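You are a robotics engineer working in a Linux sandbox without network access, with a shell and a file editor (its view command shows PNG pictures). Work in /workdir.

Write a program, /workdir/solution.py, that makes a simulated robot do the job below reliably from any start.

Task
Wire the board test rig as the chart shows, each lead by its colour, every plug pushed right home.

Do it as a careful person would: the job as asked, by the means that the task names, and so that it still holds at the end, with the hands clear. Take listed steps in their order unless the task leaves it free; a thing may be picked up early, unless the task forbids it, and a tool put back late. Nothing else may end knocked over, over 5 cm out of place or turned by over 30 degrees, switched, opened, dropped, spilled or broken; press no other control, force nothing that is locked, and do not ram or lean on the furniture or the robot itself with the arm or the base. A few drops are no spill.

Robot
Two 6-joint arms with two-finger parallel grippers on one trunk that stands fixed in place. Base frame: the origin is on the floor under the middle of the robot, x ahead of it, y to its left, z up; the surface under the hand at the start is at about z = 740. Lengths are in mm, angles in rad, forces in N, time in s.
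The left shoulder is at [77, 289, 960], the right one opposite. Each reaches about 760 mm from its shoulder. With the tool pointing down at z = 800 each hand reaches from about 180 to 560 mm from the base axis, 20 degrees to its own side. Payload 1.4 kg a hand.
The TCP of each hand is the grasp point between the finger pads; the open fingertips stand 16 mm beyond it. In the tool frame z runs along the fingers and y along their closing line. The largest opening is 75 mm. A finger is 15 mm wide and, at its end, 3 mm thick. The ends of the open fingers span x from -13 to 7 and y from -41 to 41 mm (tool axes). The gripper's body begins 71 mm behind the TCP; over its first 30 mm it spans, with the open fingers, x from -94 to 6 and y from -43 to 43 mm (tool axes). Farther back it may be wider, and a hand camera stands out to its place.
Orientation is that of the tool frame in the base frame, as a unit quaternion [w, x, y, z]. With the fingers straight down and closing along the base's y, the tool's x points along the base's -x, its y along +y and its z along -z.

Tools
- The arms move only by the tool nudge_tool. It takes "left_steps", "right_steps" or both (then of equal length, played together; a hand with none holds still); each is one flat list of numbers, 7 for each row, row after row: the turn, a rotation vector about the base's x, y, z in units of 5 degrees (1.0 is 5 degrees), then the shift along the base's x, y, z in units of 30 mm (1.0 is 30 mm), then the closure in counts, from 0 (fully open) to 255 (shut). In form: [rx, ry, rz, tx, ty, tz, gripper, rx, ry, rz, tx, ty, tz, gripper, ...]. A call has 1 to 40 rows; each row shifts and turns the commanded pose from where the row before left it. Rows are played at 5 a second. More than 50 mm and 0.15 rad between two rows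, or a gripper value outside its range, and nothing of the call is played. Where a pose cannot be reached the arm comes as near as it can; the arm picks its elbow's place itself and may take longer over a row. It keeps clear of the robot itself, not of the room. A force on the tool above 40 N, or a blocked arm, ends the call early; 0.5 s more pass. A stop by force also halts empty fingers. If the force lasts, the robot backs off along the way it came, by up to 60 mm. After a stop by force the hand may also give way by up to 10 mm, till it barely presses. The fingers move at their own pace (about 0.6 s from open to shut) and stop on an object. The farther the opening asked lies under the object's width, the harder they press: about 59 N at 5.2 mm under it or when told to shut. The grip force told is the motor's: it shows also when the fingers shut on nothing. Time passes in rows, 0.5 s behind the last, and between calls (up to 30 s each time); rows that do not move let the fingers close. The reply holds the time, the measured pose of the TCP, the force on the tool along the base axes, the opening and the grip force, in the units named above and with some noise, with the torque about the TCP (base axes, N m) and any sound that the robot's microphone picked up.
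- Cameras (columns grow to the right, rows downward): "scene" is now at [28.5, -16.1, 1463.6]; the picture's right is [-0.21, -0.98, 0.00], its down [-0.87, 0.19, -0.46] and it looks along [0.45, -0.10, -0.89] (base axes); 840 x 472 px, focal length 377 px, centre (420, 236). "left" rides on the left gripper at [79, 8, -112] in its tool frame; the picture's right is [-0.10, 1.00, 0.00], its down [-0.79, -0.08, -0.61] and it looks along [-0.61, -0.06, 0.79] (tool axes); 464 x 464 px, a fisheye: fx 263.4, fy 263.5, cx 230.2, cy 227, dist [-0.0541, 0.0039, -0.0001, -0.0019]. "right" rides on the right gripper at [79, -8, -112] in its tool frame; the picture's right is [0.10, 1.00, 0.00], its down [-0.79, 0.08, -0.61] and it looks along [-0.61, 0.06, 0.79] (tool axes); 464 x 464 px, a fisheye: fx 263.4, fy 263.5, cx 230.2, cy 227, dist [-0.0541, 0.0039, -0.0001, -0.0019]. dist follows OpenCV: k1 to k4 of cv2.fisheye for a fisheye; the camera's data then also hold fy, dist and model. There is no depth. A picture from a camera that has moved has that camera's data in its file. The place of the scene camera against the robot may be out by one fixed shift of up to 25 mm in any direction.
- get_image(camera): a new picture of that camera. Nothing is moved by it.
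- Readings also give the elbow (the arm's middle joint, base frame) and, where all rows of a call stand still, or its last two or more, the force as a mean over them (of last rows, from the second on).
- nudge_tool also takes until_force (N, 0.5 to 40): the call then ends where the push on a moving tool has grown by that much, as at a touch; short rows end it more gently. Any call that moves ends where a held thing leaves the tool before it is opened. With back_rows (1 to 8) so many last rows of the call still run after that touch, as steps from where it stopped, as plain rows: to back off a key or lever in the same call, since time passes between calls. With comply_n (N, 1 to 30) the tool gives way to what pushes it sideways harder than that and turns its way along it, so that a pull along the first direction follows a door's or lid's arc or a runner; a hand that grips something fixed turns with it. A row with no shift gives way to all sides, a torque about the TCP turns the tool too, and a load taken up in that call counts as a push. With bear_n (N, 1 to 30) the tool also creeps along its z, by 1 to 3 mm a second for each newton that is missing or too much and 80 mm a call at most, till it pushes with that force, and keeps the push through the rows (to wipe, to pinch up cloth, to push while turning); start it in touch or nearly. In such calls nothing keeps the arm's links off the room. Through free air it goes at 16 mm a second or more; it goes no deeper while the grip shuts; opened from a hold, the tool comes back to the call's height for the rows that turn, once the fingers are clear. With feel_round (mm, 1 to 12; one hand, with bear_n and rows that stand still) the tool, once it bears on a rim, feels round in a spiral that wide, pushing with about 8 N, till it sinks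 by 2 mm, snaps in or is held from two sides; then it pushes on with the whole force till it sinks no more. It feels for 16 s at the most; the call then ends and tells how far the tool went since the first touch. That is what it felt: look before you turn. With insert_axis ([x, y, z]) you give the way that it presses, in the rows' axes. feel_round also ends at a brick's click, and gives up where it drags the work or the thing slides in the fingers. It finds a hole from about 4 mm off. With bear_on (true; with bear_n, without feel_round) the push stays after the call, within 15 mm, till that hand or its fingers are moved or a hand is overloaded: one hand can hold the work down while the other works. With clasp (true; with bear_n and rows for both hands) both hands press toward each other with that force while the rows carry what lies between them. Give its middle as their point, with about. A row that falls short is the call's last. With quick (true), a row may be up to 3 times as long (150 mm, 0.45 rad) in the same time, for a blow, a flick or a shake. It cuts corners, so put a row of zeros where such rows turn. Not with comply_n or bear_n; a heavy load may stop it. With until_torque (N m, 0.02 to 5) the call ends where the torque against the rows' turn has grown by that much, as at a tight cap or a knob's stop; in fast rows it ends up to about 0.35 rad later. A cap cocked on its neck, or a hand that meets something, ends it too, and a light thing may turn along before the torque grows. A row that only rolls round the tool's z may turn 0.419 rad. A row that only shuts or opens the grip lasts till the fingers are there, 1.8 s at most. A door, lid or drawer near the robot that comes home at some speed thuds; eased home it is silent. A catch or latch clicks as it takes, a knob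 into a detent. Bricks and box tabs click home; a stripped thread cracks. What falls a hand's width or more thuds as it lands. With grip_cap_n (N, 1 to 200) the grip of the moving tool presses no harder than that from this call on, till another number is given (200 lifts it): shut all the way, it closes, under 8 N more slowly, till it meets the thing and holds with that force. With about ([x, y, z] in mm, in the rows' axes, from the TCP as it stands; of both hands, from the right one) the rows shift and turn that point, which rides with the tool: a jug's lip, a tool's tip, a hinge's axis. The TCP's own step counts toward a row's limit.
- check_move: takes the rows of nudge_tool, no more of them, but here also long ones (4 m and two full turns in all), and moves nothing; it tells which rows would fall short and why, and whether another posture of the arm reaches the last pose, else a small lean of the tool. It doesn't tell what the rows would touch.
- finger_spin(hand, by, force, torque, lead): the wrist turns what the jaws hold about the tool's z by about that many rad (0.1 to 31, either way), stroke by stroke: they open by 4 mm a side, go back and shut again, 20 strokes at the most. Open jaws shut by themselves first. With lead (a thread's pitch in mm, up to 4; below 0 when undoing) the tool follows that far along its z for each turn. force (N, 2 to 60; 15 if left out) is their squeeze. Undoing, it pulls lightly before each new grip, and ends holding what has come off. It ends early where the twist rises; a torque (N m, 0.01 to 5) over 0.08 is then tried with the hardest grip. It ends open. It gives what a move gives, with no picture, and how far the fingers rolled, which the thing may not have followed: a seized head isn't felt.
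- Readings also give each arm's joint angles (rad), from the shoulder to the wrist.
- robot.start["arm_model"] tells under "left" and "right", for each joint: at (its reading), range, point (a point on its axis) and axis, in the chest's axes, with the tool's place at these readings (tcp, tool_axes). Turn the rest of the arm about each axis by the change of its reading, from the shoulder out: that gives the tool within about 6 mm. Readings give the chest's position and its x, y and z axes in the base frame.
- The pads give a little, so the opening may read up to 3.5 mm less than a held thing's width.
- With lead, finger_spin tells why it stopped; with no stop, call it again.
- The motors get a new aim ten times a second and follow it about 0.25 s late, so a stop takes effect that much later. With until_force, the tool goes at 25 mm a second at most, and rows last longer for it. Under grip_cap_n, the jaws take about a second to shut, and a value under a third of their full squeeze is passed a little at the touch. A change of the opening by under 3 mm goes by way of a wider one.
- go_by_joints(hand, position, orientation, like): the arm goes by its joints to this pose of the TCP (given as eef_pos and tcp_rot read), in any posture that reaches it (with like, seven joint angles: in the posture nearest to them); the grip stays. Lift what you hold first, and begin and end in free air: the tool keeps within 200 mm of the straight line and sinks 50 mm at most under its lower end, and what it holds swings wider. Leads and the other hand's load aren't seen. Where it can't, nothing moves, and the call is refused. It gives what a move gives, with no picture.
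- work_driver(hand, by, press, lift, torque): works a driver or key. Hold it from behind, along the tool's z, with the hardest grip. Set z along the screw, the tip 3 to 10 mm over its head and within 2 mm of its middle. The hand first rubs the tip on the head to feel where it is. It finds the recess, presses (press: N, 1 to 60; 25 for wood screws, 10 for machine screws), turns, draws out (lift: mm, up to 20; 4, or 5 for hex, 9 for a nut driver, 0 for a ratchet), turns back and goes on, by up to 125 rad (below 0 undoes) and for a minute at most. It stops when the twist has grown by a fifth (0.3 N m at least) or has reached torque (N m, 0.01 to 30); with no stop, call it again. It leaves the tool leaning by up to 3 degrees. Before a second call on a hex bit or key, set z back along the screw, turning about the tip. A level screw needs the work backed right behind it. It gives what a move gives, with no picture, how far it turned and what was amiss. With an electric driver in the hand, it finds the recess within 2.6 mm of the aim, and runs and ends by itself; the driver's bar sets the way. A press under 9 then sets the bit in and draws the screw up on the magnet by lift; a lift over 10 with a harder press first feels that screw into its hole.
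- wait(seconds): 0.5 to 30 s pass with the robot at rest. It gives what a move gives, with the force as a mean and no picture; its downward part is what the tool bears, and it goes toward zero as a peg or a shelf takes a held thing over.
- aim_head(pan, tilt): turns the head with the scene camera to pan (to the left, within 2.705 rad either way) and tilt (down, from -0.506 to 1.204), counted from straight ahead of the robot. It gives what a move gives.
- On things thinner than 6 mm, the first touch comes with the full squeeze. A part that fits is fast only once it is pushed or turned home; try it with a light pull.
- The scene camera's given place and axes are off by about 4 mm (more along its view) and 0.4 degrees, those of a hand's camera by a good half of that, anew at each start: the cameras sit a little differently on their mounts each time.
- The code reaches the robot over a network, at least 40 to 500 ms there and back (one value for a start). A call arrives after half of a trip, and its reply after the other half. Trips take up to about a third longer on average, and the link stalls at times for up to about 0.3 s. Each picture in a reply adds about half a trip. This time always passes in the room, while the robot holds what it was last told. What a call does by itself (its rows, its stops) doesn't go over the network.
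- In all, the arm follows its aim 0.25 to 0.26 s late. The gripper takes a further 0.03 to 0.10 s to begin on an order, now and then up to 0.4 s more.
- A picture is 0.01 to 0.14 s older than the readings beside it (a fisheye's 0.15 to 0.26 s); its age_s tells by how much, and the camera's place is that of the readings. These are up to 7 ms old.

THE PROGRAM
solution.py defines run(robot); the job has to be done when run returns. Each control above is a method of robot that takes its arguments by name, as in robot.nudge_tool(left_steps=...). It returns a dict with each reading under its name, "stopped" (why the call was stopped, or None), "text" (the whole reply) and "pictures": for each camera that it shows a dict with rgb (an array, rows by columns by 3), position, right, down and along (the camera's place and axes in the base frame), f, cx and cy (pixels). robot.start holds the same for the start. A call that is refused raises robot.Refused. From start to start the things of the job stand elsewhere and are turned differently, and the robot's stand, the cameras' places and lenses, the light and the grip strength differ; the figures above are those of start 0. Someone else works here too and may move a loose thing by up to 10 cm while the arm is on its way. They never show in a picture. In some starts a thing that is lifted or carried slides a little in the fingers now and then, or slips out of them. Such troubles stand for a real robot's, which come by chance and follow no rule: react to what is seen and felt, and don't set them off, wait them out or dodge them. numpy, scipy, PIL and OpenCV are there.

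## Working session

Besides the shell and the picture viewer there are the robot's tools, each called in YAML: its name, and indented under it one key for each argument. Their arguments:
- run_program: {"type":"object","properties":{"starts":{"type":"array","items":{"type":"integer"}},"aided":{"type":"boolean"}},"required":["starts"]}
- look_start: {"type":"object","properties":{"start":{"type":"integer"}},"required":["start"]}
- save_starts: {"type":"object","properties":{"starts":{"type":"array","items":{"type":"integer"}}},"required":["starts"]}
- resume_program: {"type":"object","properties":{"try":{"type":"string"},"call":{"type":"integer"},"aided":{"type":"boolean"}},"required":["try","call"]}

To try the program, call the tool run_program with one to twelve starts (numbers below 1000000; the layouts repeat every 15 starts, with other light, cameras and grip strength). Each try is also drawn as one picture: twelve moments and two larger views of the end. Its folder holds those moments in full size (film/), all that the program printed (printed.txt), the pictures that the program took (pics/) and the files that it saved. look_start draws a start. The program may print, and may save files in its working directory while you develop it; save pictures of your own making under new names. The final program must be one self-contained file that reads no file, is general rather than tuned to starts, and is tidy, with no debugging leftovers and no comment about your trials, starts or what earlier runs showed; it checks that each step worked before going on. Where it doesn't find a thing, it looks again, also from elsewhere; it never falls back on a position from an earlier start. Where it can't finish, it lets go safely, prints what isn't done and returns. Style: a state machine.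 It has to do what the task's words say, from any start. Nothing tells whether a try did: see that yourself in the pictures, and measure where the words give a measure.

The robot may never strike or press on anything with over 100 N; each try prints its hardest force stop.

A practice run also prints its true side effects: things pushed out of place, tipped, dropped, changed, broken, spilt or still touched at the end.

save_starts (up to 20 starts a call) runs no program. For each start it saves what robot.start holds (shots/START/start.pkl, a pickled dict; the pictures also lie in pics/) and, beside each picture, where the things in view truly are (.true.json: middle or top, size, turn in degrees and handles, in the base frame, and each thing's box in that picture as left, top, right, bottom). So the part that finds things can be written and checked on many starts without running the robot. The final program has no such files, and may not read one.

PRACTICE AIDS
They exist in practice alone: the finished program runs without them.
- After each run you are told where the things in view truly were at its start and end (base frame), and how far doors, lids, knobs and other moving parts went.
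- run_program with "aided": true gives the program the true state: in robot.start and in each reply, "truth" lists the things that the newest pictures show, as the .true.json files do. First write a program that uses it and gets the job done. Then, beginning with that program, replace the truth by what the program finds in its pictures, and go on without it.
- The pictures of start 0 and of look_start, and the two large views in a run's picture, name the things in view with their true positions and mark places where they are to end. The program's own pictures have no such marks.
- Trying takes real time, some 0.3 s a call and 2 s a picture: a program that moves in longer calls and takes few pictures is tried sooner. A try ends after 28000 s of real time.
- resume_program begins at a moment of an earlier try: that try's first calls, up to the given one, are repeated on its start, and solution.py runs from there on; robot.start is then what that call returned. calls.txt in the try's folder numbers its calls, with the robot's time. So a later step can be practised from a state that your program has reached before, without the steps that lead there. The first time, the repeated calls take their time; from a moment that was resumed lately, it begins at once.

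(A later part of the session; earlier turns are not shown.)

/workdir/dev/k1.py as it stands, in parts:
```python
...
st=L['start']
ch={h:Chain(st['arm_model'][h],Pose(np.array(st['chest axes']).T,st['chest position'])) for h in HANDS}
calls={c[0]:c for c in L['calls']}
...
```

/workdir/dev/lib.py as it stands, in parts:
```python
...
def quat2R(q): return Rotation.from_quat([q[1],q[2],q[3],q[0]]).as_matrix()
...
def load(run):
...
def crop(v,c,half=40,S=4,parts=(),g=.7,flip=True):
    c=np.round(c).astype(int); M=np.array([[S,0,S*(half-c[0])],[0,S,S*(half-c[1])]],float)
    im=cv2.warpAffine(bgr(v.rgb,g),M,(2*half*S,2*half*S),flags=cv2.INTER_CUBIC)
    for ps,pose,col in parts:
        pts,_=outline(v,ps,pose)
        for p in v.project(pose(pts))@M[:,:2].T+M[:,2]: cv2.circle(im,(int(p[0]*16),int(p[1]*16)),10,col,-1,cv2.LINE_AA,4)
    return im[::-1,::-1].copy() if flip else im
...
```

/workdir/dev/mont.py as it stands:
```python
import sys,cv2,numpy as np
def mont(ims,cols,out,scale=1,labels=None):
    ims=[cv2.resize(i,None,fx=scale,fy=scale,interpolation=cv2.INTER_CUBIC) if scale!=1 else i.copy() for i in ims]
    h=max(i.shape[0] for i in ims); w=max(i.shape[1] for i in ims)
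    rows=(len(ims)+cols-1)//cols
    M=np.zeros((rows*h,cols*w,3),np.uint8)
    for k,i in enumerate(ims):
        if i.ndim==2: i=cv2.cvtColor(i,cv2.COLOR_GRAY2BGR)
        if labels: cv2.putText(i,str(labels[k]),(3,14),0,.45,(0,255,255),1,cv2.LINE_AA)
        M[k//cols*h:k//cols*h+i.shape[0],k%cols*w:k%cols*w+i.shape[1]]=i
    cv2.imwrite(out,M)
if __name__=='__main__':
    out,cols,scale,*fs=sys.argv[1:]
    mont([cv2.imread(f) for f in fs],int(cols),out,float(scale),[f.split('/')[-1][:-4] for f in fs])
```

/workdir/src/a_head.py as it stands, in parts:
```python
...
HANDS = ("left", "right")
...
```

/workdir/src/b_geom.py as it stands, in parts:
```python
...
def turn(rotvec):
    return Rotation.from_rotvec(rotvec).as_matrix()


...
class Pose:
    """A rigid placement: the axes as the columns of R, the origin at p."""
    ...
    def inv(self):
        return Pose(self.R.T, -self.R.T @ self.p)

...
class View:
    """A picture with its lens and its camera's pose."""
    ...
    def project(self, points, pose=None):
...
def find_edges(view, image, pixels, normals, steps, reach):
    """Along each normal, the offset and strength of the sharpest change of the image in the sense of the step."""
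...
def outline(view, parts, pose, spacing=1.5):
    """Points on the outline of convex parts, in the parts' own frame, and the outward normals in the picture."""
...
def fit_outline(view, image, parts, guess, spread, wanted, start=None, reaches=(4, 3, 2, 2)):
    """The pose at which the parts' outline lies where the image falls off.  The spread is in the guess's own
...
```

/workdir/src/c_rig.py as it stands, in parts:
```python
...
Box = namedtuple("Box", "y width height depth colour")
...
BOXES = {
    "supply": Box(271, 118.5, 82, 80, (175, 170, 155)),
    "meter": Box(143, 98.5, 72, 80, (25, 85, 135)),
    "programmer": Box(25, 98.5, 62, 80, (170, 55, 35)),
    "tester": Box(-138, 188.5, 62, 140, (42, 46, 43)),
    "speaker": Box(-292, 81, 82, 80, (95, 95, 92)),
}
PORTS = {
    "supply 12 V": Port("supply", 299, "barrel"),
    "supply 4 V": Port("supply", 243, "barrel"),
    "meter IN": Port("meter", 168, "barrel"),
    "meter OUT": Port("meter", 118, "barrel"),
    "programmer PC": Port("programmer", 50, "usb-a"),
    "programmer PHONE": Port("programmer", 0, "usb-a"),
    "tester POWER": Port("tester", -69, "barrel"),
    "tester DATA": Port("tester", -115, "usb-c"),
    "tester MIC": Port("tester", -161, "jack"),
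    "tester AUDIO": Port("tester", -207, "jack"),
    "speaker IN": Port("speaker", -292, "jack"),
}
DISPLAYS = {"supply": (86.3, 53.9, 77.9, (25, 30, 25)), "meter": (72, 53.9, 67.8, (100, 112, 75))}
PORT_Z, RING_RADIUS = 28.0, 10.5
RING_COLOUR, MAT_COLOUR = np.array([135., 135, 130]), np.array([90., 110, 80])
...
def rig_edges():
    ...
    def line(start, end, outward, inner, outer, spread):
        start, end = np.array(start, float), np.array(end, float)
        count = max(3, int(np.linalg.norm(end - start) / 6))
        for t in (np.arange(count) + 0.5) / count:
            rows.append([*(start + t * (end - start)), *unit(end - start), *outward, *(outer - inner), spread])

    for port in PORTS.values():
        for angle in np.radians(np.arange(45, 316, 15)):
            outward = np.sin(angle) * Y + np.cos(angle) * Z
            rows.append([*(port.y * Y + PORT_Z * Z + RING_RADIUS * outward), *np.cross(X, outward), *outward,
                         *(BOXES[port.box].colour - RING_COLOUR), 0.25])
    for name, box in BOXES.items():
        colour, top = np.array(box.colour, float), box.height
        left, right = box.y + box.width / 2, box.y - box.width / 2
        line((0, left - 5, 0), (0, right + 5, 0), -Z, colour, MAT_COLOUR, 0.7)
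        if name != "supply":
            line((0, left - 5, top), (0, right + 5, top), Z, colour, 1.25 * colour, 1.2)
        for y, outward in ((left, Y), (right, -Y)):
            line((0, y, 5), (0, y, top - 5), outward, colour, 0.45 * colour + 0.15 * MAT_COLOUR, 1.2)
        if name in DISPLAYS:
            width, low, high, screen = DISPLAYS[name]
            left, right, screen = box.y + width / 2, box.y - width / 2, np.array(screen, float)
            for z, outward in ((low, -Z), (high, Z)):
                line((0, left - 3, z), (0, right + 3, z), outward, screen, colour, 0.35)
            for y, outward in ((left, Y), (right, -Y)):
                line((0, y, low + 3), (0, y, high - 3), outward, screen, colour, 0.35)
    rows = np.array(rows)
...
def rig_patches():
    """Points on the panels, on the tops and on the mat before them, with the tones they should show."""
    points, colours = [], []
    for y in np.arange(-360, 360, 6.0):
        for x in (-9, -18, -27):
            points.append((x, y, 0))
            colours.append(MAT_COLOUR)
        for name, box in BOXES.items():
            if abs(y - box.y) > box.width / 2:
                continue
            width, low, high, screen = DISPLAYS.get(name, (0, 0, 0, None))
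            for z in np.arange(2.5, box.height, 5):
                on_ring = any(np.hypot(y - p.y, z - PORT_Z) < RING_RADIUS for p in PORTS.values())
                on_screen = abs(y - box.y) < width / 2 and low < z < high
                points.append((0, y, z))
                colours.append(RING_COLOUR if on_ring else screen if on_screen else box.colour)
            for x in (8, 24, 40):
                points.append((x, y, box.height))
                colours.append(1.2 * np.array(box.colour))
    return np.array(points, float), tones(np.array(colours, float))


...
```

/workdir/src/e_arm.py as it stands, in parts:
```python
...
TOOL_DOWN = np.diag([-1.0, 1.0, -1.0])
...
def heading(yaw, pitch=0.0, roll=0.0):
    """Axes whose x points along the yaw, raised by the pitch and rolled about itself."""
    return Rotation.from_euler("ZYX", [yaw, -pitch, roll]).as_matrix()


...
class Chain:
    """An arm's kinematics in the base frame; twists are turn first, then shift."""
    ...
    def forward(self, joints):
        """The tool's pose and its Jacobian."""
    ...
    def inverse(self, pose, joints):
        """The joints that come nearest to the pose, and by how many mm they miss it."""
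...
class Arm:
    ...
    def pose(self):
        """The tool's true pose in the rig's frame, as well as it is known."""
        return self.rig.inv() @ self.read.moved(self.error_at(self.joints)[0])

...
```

View /workdir/v/a.png

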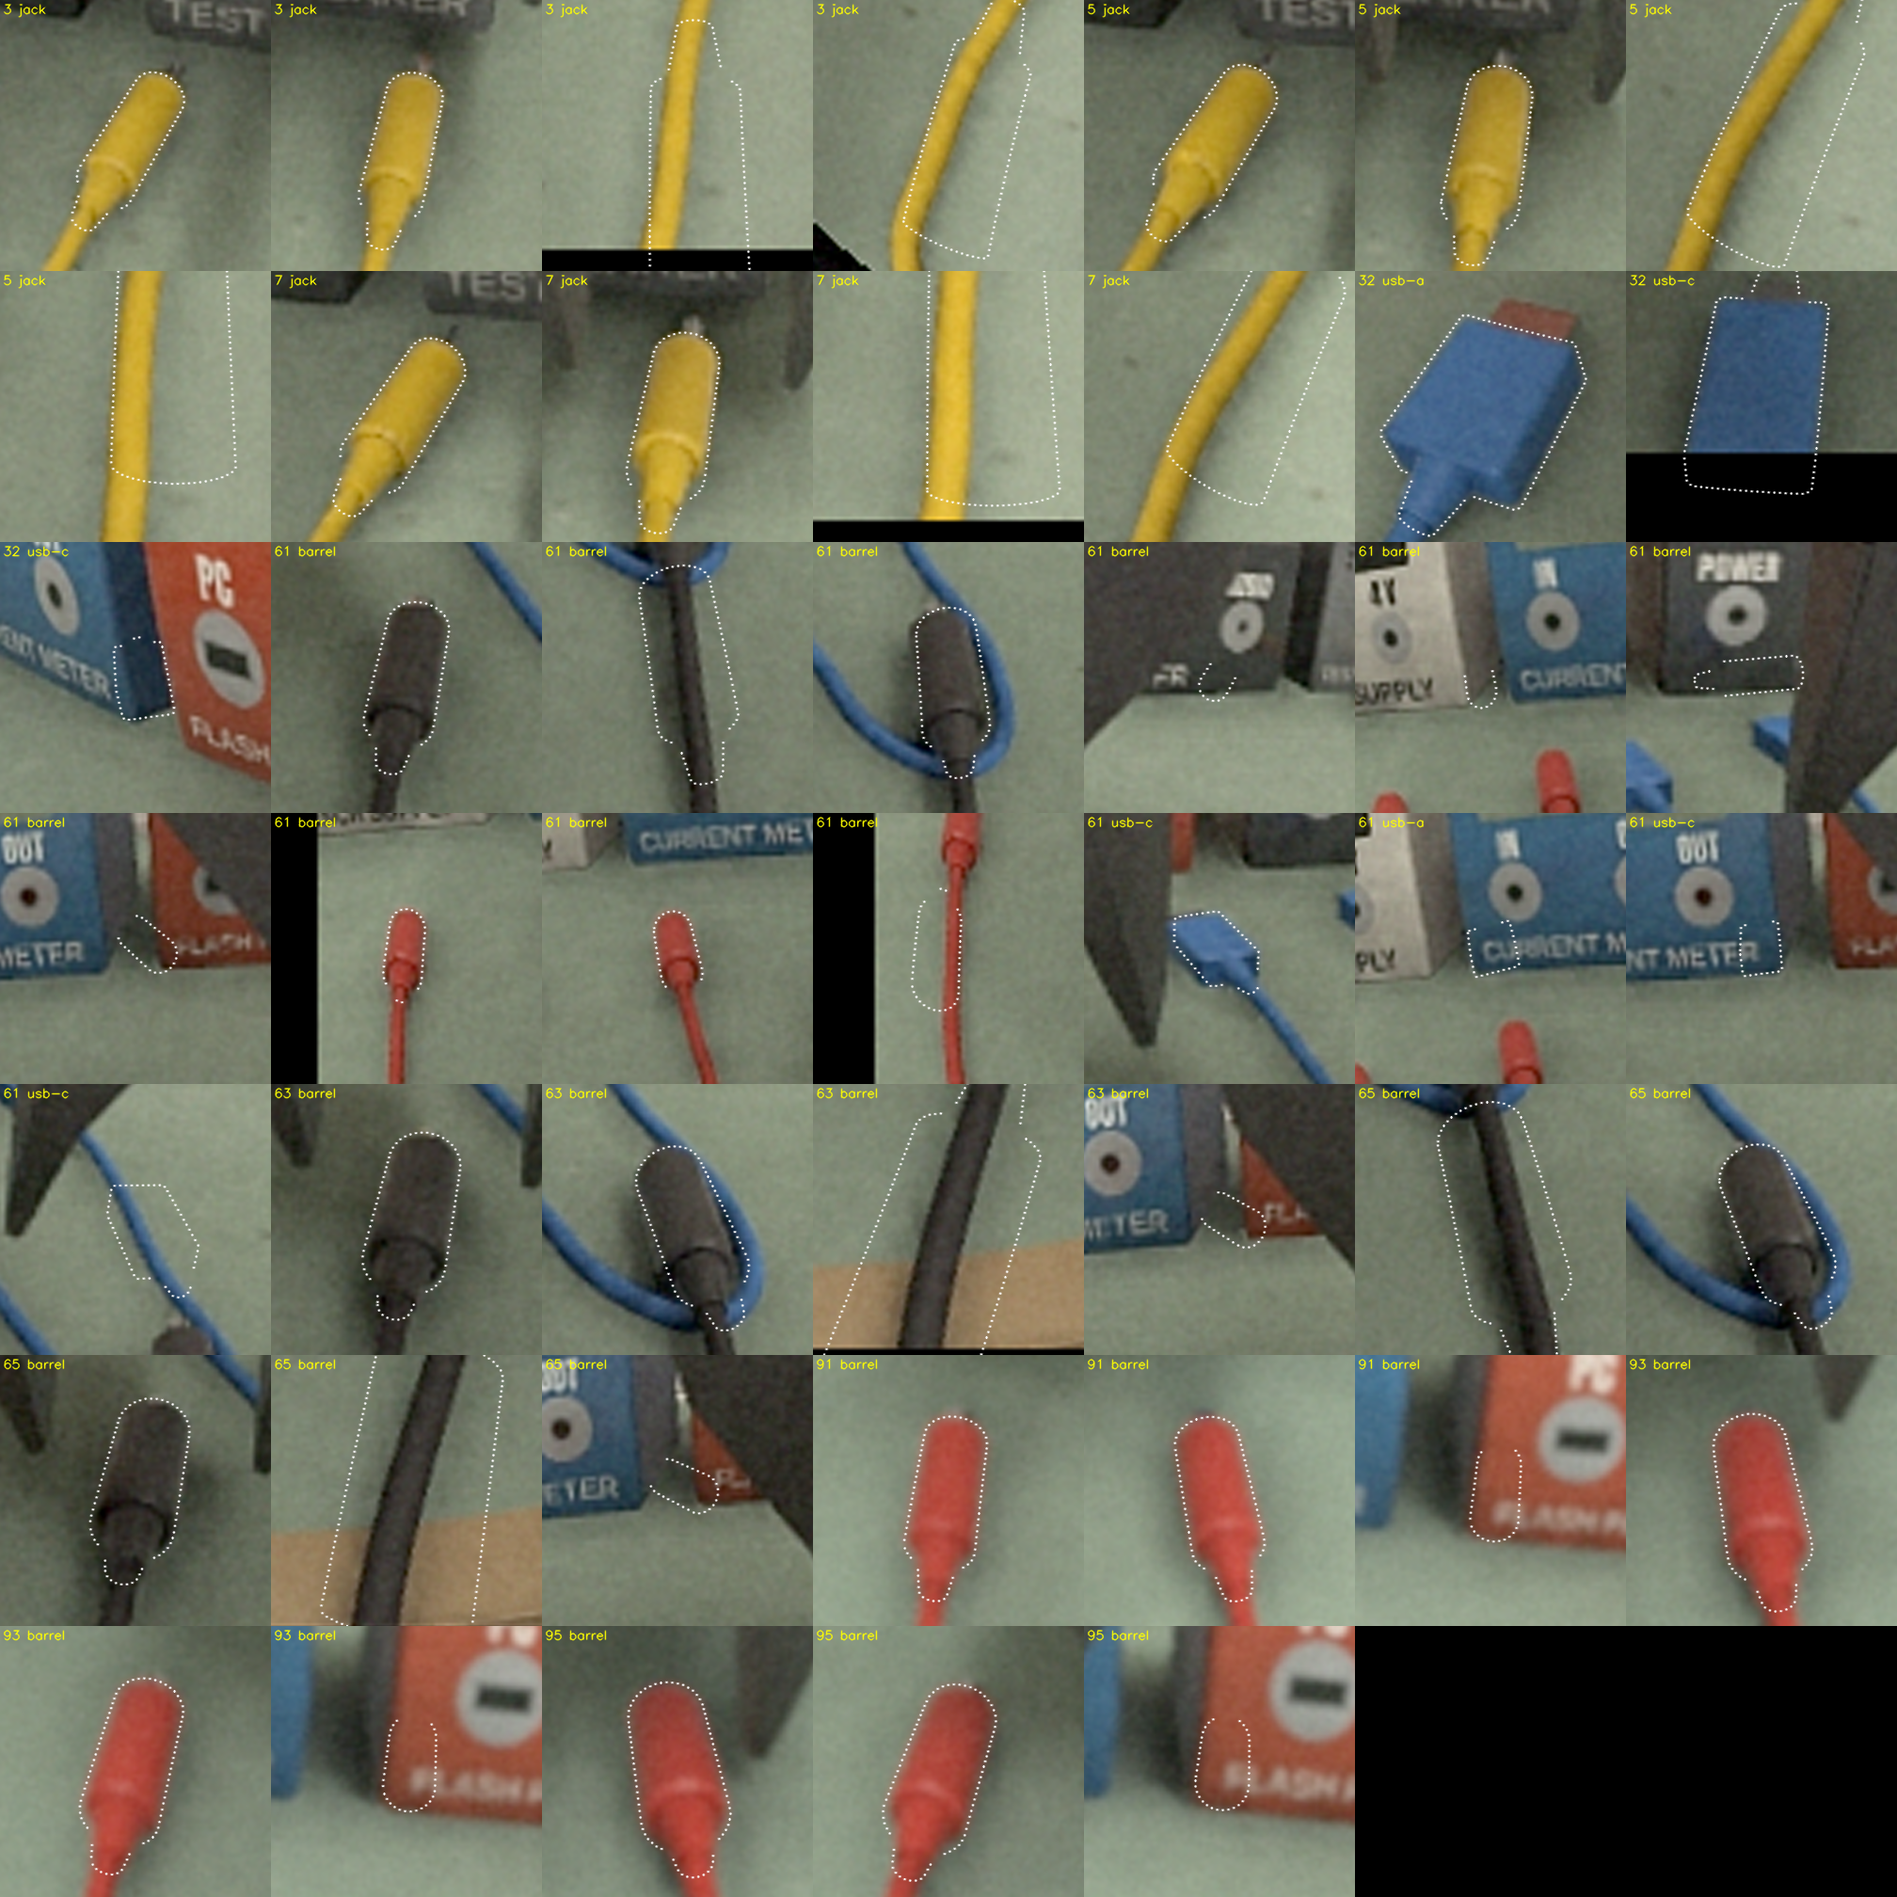

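```bash
cd /workdir && python3 - <<'E'
s=open('src/c_rig.py').read()
s=s.replace('Box(271, 118.5, 82, 80,','Box(271, 118.5, 84, 110,').replace('Box(143, 98.5, 72, 80,','Box(143, 98.5, 74, 110,').replace('Box(25, 98.5, 62, 80,','Box(25, 98.5, 64, 100,').replace('Box(-138, 188.5, 62, 140,','Box(-138, 188.5, 64, 160,').replace('Box(-292, 81, 82, 80,','Box(-292, 81, 84, 90,')
s=s.replace('(86.3, 53.9, 77.9,','(86.3, 55.9, 79.9,').replace('(72, 53.9, 67.8,','(72, 55.9, 69.8,').replace('PORT_Z, RING_RADIUS = 28.0, 10.5','PORT_Z, RING_RADIUS, FOOT = 30.0, 10.5, 2.0')
s=s.replace('line((0, left - 5, 0), (0, right + 5, 0),','line((0, left - 5, FOOT), (0, right + 5, FOOT),').replace('line((0, y, 5), (0, y, top - 5)','line((0, y, FOOT + 5), (0, y, top - 5)').replace('np.arange(2.5, box.height, 5)','np.arange(FOOT + 2.5, box.height, 5)')
open('src/c_rig.py','w').write(s)
E
cd dev && cat > f1.py <<'E'
from lib import *
def startview(n,h):
    st=pickle.load(open(f'/workdir/shots/{n}/start.pkl','rb')); v=View(st['pictures'][h])
    v.mount=Pose(quat2R(st[h+'_tcp_rot']),st[h+'_eef_pos']).inv()@v.told; v.pose=v.mount; v.gap=st[h+'_finger_gap']; return v
def finger(gap,p):
    x0,x1,t,z,xs,ts,xr=p; g=gap/2
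    f=np.array([(x0,g,z),(x1,g,z),(x0,g+t,z),(x1,g+t,z),(x0-40*xs,g,z-40),(x1+40*xr,g,z-40),(x0-40*xs,g+t,z-40),(x1+40*xr,g+t+40*ts,z-40)])
    return [f,f*[1,-1,1]]
P0=[-4,7,3,16,.94,.22,0]
I=Pose(np.eye(3),np.zeros(3))
if __name__=='__main__':
    ims=[];V,L=load('007_start0'); vs=[startview(n,h) for n in (0,3,5) for h in HANDS]
    for n in (3,91,12): v=V[n]; v.pose=v.mount; v.gap=v.d['gap']; vs.append(v)
    for v in vs:
        for s in (1,-1): ims.append(crop(v,v.project([0,s*v.gap/2,5]),32,5,[(finger(v.gap,P0),I,(0,255,255))],g=.55))
    mont(ims,6,'/workdir/v/a.png')
E
python3 f1.py
```

```text
(no output)
```

View /workdir/v/a.png

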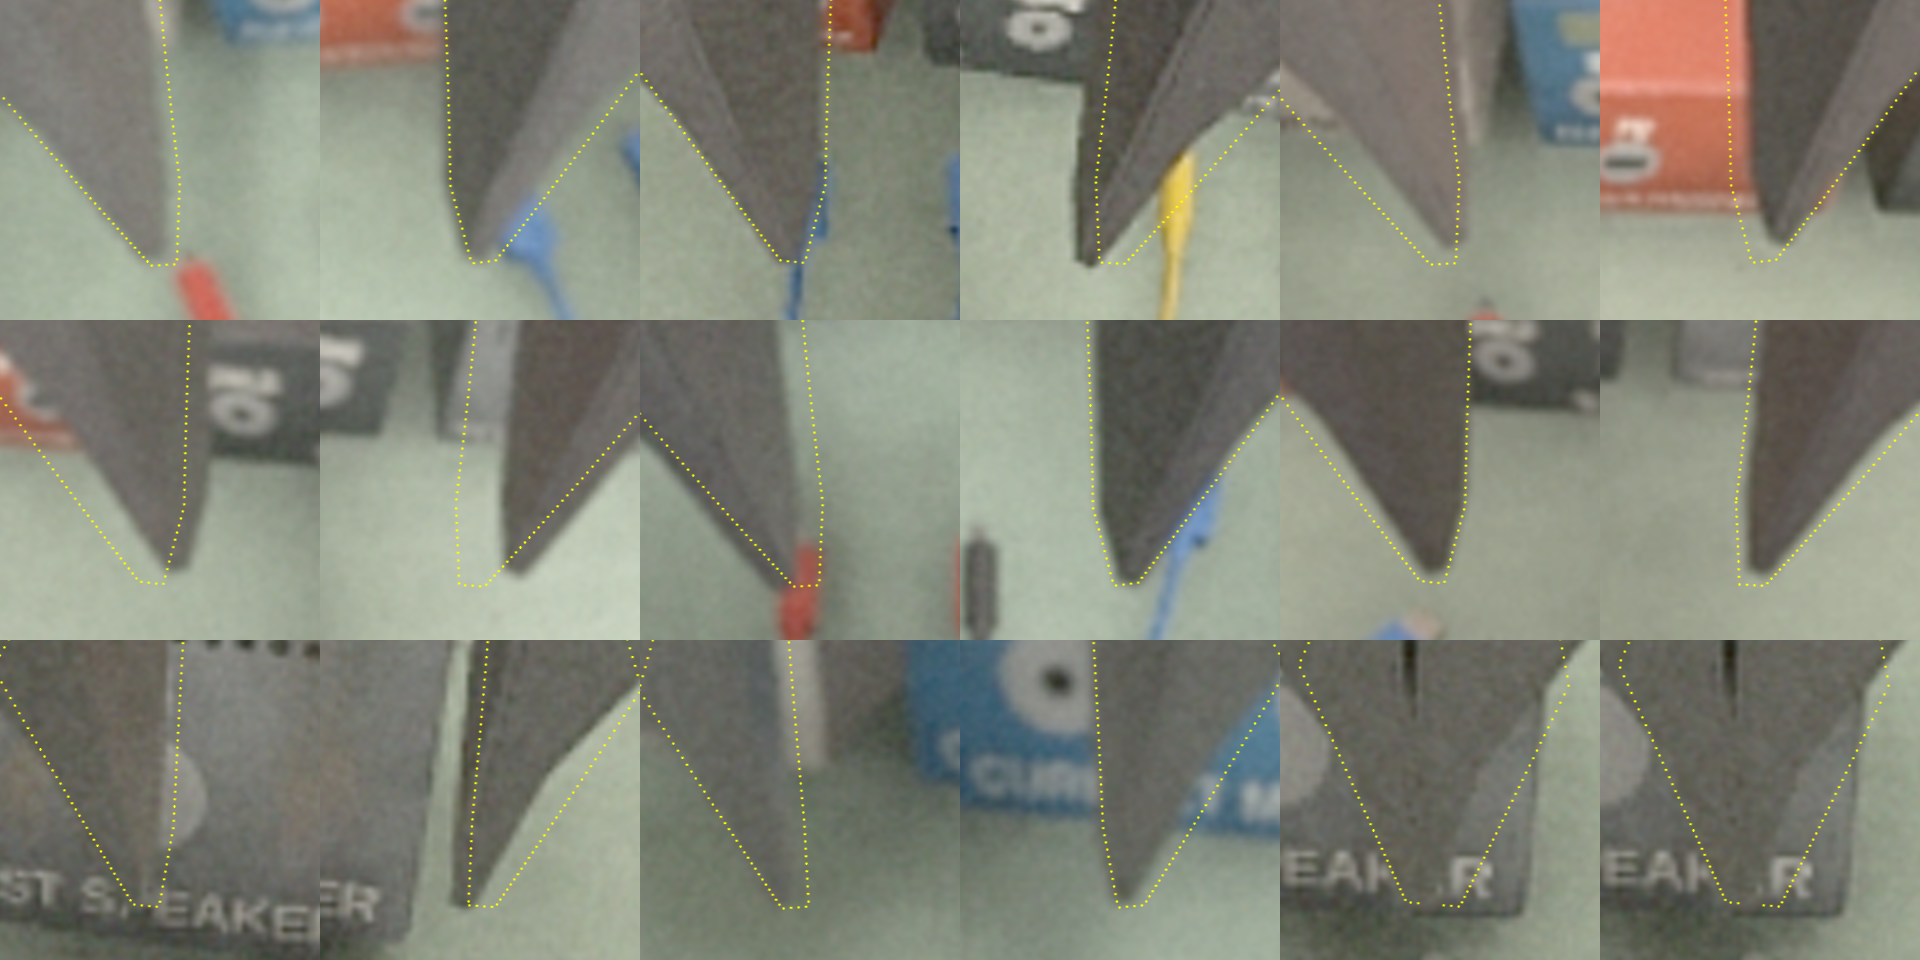

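```bash
cd /workdir/dev && cat > f2.py <<'E'
from f1 import *
from scipy.optimize import least_squares
def finger(gap,p):
    x0,x1,t,z,xs,ts,gi=p; g=gap/2+gi
    f=np.array([(x0,g,z),(x1,g,z),(x0,g+t,z),(x1,g+t,z),(x0-25*xs,g,z-25),(x1,g,z-25),(x0-25*xs,g+t,z-25),(x1,g+t+25*ts,z-25)])
    return [f,f*[1,-1,1]]
P=np.array([-4,7,2,16,.94,.18,0])
vs=[startview(n,h) for n in range(15) for h in HANDS]
for v in vs: v.F=v.smooth@np.float32([.3,-1,.3])
for it in range(4):
    data=[];ok=[]
    for v in vs:
        v.fit=fit_outline(v,v.F,finger(v.gap,P),I,[.002]*3+[3]*3,lambda p:p[:,2]>0,reaches=(11,8,5,3,2,2))
        if v.fit.share>.7: ok.append(v)
    m=np.mean([v.fit.pose.p for v in ok],0); print(it,len(ok),'mean',m,'sd',np.std([v.fit.pose.p for v in ok],0),'share',np.median([v.fit.share for v in vs]))
    for v in ok:
        pts,nr=outline(v,finger(v.gap,P),v.fit.pose); k=pts[:,2]>0; px=v.project(v.fit.pose(pts[k]))
        o,s=find_edges(v,v.F,px,nr[k],-np.ones((k.sum(),1)),2); g=s>3
        v.E=(px+o[:,None]*nr[k])[g]
    def res(x):
        p=np.r_[x[:6],0]; r=[]
        for i,v in enumerate(ok):
            t=x[6+3*i:9+3*i]; hs=[cv2.convexHull(v.project(f+t).astype('f4')) for f in finger(v.gap,p)]
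            r+=[max(cv2.pointPolygonTest(h,(float(e[0]),float(e[1])),True) for h in hs) for e in v.E]
        T=x[6:].reshape(-1,3)
        return np.r_[r,T.mean(0)*3,(x[1]-7)*3]
    x0=np.r_[P[:6],np.ravel([v.fit.pose.p for v in ok])]
    def jac(x):
        r=res(x); return np.stack([(res(x+.02*e)-r)/.02 for e in np.eye(len(x))],1)
    s=least_squares(res,x0,jac,loss='cauchy',f_scale=.3,max_nfev=6); P=np.r_[s.x[:6],0]; print(P,np.median(np.abs(s.fun)))
print([ (round(v.fit.share,2)) for v in vs])
ims=[]
for v in vs[:12]:
    print(v.fit.pose.p,np.sqrt(np.diag(v.fit.covariance))[3:])
    for s in (1,-1): ims.append(crop(v,v.project([0,s*v.gap/2,5]),28,4,[(finger(v.gap,P),v.fit.pose,(0,255,255))],g=.55))
mont(ims,8,'/workdir/v/a.png')
E
time python3 f2.py
```

```text
0 26 mean [-0.54 -0.31 -1.38] sd [2.58 1.95 2.23] share 0.8605177993527509
[-4.45  6.44  2.67 16.14  0.84  0.16  0.  ] 0.16099480379608838
1 29 mean [-0.39 -0.41 -1.48] sd [2.63 1.93 2.27] share 0.912145440700552
[-4.45  6.44  2.67 16.14  0.84  0.16  0.  ] 0.17418389829540715
2 29 mean [-0.39 -0.41 -1.48] sd [2.63 1.93 2.27] share 0.912145440700552
[-4.45  6.44  2.67 16.14  0.84  0.16  0.  ] 0.17418389829540715
3 29 mean [-0.39 -0.41 -1.48] sd [2.63 1.93 2.27] share 0.912145440700552
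[-4.45  6.44  2.67 16.14  0.84  0.16  0.  ] 0.17418389829540715
[np.float64(0.89), np.float64(0.78), np.float64(0.99), np.float64(0.94), np.float64(0.93), np.float64(0.92), np.float64(0.67), np.float64(0.89), np.float64(0.77), np.float64(0.7), np.float64(0.9), np.float64(0.92), np.float64(1.0), np.float64(0.94), np.float64(0.71), np.float64(0.95), np.float64(0.81), np.float64(0.87), np.float64(1.0), np.float64(0.9), np.float64(0.84), np.float64(1.0), np.float64(0.98), np.float64(1.0), np.float64(0.94), np.float64(0.95), np.float64(0.9), np.float64(0.84), np.float64(0.73), np.float64(0.93)]
[ 0.87  1.13 -1.19] [0.16 0.08 0.47]
[-1.15  1.96  3.66] [0.14 0.08 0.5 ]
[ 0.83 -0.4  -1.69] [0.11 0.07 0.4 ]
[ 0.6  -0.63 -4.04] [0.11 0.06 0.41]
[ 0.05  0.95 -1.29] [0.12 0.07 0.47]
[ 1.66 -3.66 -2.04] [0.11 0.07 0.43]
[ 0.02 -1.76 -2.74] [0.19 0.09 0.45]
[ 1.44 -4.09 -4.87] [0.12 0.07 0.38]
[-3.95  1.36 -1.54] [0.13 0.07 0.41]
[-1.17 -1.86  0.79] [0.18 0.09 0.47]
[ 3.89  1.37 -5.69] [0.13 0.08 0.48]
[ 0.32 -0.57 -2.28] [0.12 0.07 0.4 ]
real	0m6.227s
user	0m6.612s
sys	0m0.216s
```

View /workdir/v/a.png

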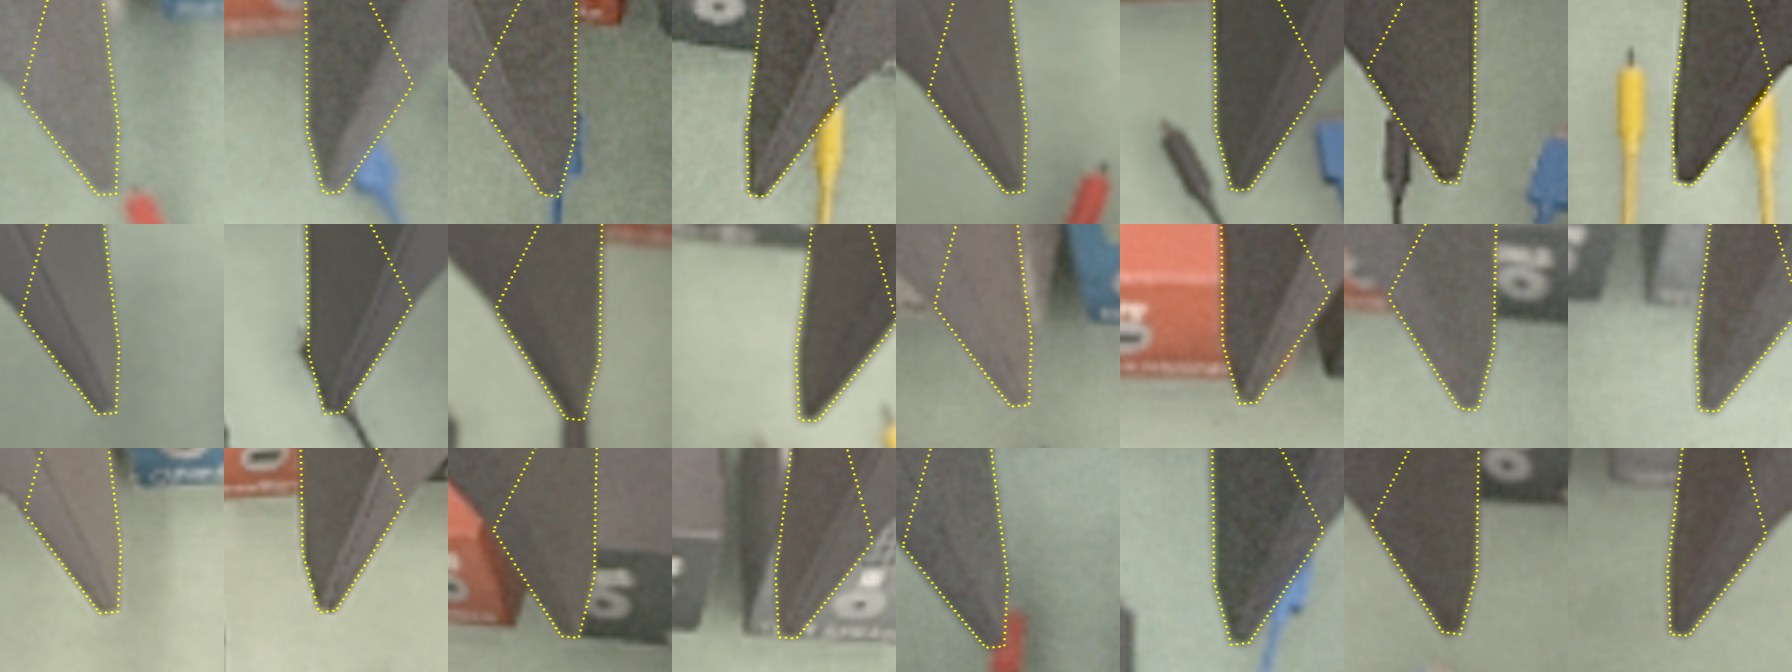

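```bash
cd /workdir/dev && cat > r1.py <<'E'
from lib import *
def chains(n):
    st=pickle.load(open(f'/workdir/shots/{n}/start.pkl','rb'))
    return {h:Chain(st['arm_model'][h],Pose(np.array(st['chest axes']).T,st['chest position'])) for h in HANDS},st
if __name__=='__main__':
  ch,st=chains(0)
  for n in range(15): s=pickle.load(open(f'/workdir/shots/{n}/start.pkl','rb')); print(n,s['chest position'],s['head pan, tilt'],s['left_eef_pos'],s['right_eef_pos'],end=' | ')
  print()
  c=ch['left']; q=c.rest.copy()
  print([ (round(a,2),round(np.linalg.norm(c.forward(np.r_[q[0],q[1],a,0,np.pi/2,0])[0].p-c.points[1]))) for a in np.arange(2.2,3.1,.1)])
  for name,rig in [('x516,y7',Pose(np.eye(3),[516,7,740])),('516,57',Pose(np.eye(3),[516,57,740])),('466,-43',Pose(np.eye(3),[466,-43,740])),('7',Pose(turn(Z*np.pi/4),[465,334,740]))]:
    print(name)
    for port in ['supply 4 V','meter IN','meter OUT','programmer PHONE','tester POWER','tester DATA','tester AUDIO','speaker IN']:
        s=f'  {port:18s}'
        for h in HANDS:
            r=None
            for th,roll in sorted([(t,r) for t in (36,44) for r in (0,-15,15,-30,30,-45,45,-60,60)],key=lambda e:abs(e[1])+e[0]):
                R=turn(X*np.radians(roll)); P=rig@Pose(R,[0,PORTS[port].y,30])@Pose(heading(0,np.radians(th))@TOOL_DOWN,[-23,0,12])
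                q,m=ch[h].inverse(P,np.array([0,.6,1.8,.3,1.57,0]))
                if m<.5 and q[2]<2.7: r=(th,roll,q); break
            s+=f' {h[0]}: {r}' if r else f' {h[0]}: -'.ljust(60)
        print(s.replace('array',''))
E
python3 r1.py
```

```text
0 [0.0, 0.0, 960.0] [-0.213, 1.087] [318.2, 105.7, 987.3] [308.8, -125.9, 986.9] | 1 [-0.1, 0.0, 959.9] [-0.134, 1.056] [263.7, 69.9, 988.5] [289.7, -166.6, 987.7] | 2 [-0.0, -0.0, 960.1] [-0.354, 1.075] [261.2, 81.0, 987.7] [292.4, -160.4, 987.5] | 3 [0.1, -0.1, 960.1] [-0.201, 1.1] [307.4, 127.8, 987.8] [291.5, -162.9, 987.0] | 4 [0.3, -0.2, 960.0] [-0.215, 1.108] [266.4, 62.0, 988.0] [329.7, -216.6, 987.6] | 5 [0.1, 0.2, 959.9] [-0.166, 1.051] [266.4, 63.3, 988.3] [313.0, -241.3, 987.4] | 6 [-0.1, -0.0, 959.9] [0.271, 1.082] [288.6, 169.9, 987.8] [313.4, -115.8, 986.9] | 7 [-0.0, -0.1, 960.1] [0.572, 1.016] [286.3, 342.2, 1029.0] [271.6, 7.7, 987.4] | 8 [-0.0, -0.2, 960.1] [-0.056, 1.108] [308.2, 130.4, 987.8] [295.3, -158.6, 987.0] | 9 [-0.1, -0.0, 959.9] [-0.162, 1.049] [263.9, 72.0, 988.3] [328.4, -219.4, 987.3] | 10 [-0.1, -0.1, 959.8] [-0.103, 1.103] [298.8, 148.0, 987.8] [269.1, -448.9, 985.8] | 11 [-0.2, -0.2, 960.0] [-0.403, 0.897] [250.6, 106.1, 1024.8] [264.5, -67.6, 1013.5] | 12 [0.0, -0.1, 960.0] [0.176, 1.049] [310.5, 120.7, 987.5] [240.0, -128.3, 1033.0] | 13 [-0.1, 0.1, 960.1] [-0.197, 1.044] [267.5, 58.6, 988.0] [326.6, -220.1, 987.3] | 14 [0.2, 0.0, 960.0] [0.051, 1.059] [314.5, 109.5, 987.2] [309.2, -124.6, 987.1] | 
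[(np.float64(2.2), 402), (np.float64(2.3), 376), (np.float64(2.4), 350), (np.float64(2.5), 324), (np.float64(2.6), 300), (np.float64(2.7), 278), (np.float64(2.8), 259), (np.float64(2.9), 242), (np.float64(3.0), 230)]
x516,y7
  supply 4 V         l: (36, 0, ([ 0.13,  0.55,  2.08, -0.11,  1.65,  0.11])) r: (44, 30, ([0.93, 1.41, 0.57, 0.32, 1.92, 0.99]))
  meter IN           l: (36, 0, ([ 0.32,  0.59,  1.99, -0.04,  1.76,  0.27])) r: (36, 15, ([0.86, 1.32, 0.61, 0.61, 1.88, 0.85]))
  meter OUT          l: (36, 0, ([0.44, 0.65, 1.88, 0.03, 1.82, 0.36])) r: (36, 0, ([0.85, 1.4 , 0.4 , 0.9 , 2.03, 0.75]))
  programmer PHONE   l: (36, 0, ([0.67, 0.85, 1.49, 0.28, 1.94, 0.57])) r: (36, 0, ([0.69, 0.88, 1.43, 0.32, 1.95, 0.59]))
  tester POWER       l: (36, 0, ([0.77, 1.04, 1.13, 0.5 , 1.99, 0.67])) r: (36, 0, ([0.57, 0.74, 1.7 , 0.15, 1.89, 0.48]))
  tester DATA        l: (36, 0, ([0.83, 1.24, 0.73, 0.73, 2.02, 0.73])) r: (36, 0, ([0.48, 0.67, 1.84, 0.06, 1.84, 0.4 ]))
  tester AUDIO       l: (44, -15, ([0.92, 1.36, 0.57, 0.53, 2.03, 0.86])) r: (36, 0, ([ 0.26,  0.58,  2.02, -0.07,  1.72,  0.21]))
  speaker IN         l: (36, -45, ([0.9 , 1.52, 0.46, 0.21, 1.67, 1.11])) r: (36, 0, ([ 0.04,  0.54,  2.09, -0.12,  1.59,  0.03]))
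516,57
  supply 4 V         l: (36, 0, ([-0.  ,  0.54,  2.09, -0.12,  1.57, -0.  ])) r: (44, 45, ([0.95, 1.64, 0.24, 0.25, 1.84, 1.13]))
  meter IN           l: (36, 0, ([ 0.2 ,  0.56,  2.05, -0.09,  1.69,  0.16])) r: (36, 30, ([0.87, 1.32, 0.7 , 0.35, 1.76, 0.97]))
  meter OUT          l: (36, 0, ([ 0.32,  0.59,  1.99, -0.04,  1.76,  0.27])) r: (36, 15, ([0.86, 1.32, 0.61, 0.61, 1.88, 0.85]))
  programmer PHONE   l: (36, 0, ([0.58, 0.75, 1.68, 0.16, 1.9 , 0.49])) r: (36, 0, ([0.77, 1.02, 1.16, 0.48, 1.99, 0.66]))
  tester POWER       l: (36, 0, ([0.7 , 0.89, 1.41, 0.33, 1.96, 0.6 ])) r: (36, 0, ([0.66, 0.84, 1.51, 0.27, 1.94, 0.56]))
  tester DATA        l: (36, 0, ([0.77, 1.02, 1.15, 0.49, 1.99, 0.66])) r: (36, 0, ([0.58, 0.75, 1.69, 0.16, 1.9 , 0.49]))
  tester AUDIO       l: (44, 0, ([0.91, 1.39, 0.47, 0.75, 2.15, 0.75])) r: (36, 0, ([ 0.38,  0.62,  1.94, -0.01,  1.79,  0.32]))
  speaker IN         l: (36, -30, ([0.88, 1.4 , 0.54, 0.43, 1.77, 0.97])) r: (36, 0, ([ 0.17,  0.55,  2.06, -0.1 ,  1.67,  0.14]))
466,-43
  supply 4 V         l: (36, 0, ([ 0.3 ,  0.45,  2.25, -0.16,  1.75,  0.25])) r: (36, 15, ([0.96, 1.23, 0.77, 0.56, 1.94, 0.93]))
  meter IN           l: (36, 0, ([ 0.5 ,  0.53,  2.1 , -0.05,  1.86,  0.42])) r: (36, 0, ([0.92, 1.13, 0.93, 0.67, 2.06, 0.82]))
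  meter OUT          l: (36, 0, ([0.61, 0.6 , 1.96, 0.04, 1.92, 0.52])) r: (36, 0, ([0.86, 0.94, 1.31, 0.45, 2.03, 0.76]))
  programmer PHONE   l: (36, 0, ([0.82, 0.85, 1.49, 0.35, 2.01, 0.71])) r: (36, 0, ([0.68, 0.66, 1.85, 0.12, 1.95, 0.57]))
  tester POWER       l: (36, 0, ([0.91, 1.07, 1.05, 0.6 , 2.05, 0.8 ])) r: (36, 0, ([ 0.53,  0.54,  2.07, -0.03,  1.87,  0.44]))
  tester DATA        l: (36, 0, ([0.96, 1.36, 0.46, 0.92, 2.07, 0.86])) r: (36, 0, ([ 0.42,  0.49,  2.17, -0.1 ,  1.81,  0.34]))
  tester AUDIO       l: (36, -30, ([0.97, 1.25, 0.84, 0.29, 1.83, 1.04])) r: (36, 0, ([ 0.15,  0.42,  2.3 , -0.2 ,  1.66,  0.13]))
  speaker IN         l: (36, -60, ([ 0.99,  1.47,  0.75, -0.23,  1.68,  1.29])) r: (36, 0, ([-0.11,  0.41,  2.31, -0.21,  1.51, -0.09]))
7
  supply 4 V         l: (36, 15, ([-0.51,  0.19,  2.68, -0.31,  1.94,  0.08])) r: -                                                       
  meter IN           l: (36, 0, ([-0.39,  0.2 ,  2.64, -0.28,  1.8 ,  0.33])) r: -                                                       
  meter OUT          l: (36, 0, ([-0.22,  0.26,  2.53, -0.2 ,  1.89,  0.48])) r: -                                                       
  programmer PHONE   l: (36, 0, ([0.08, 0.48, 2.15, 0.07, 2.03, 0.76])) r: -                                                       
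  tester POWER       l: (36, 0, ([0.19, 0.64, 1.86, 0.25, 2.08, 0.87])) r: -                                                       
  tester DATA        l: (36, 0, ([0.25, 0.76, 1.63, 0.39, 2.1 , 0.94])) r: -                                                       
  tester AUDIO       l: (36, 0, ([0.34, 1.1 , 0.98, 0.76, 2.13, 1.04])) r: -                                                       
  speaker IN         l: (36, -15, ([0.37, 1.27, 0.69, 0.68, 2.04, 1.12])) r: -                                                       
```

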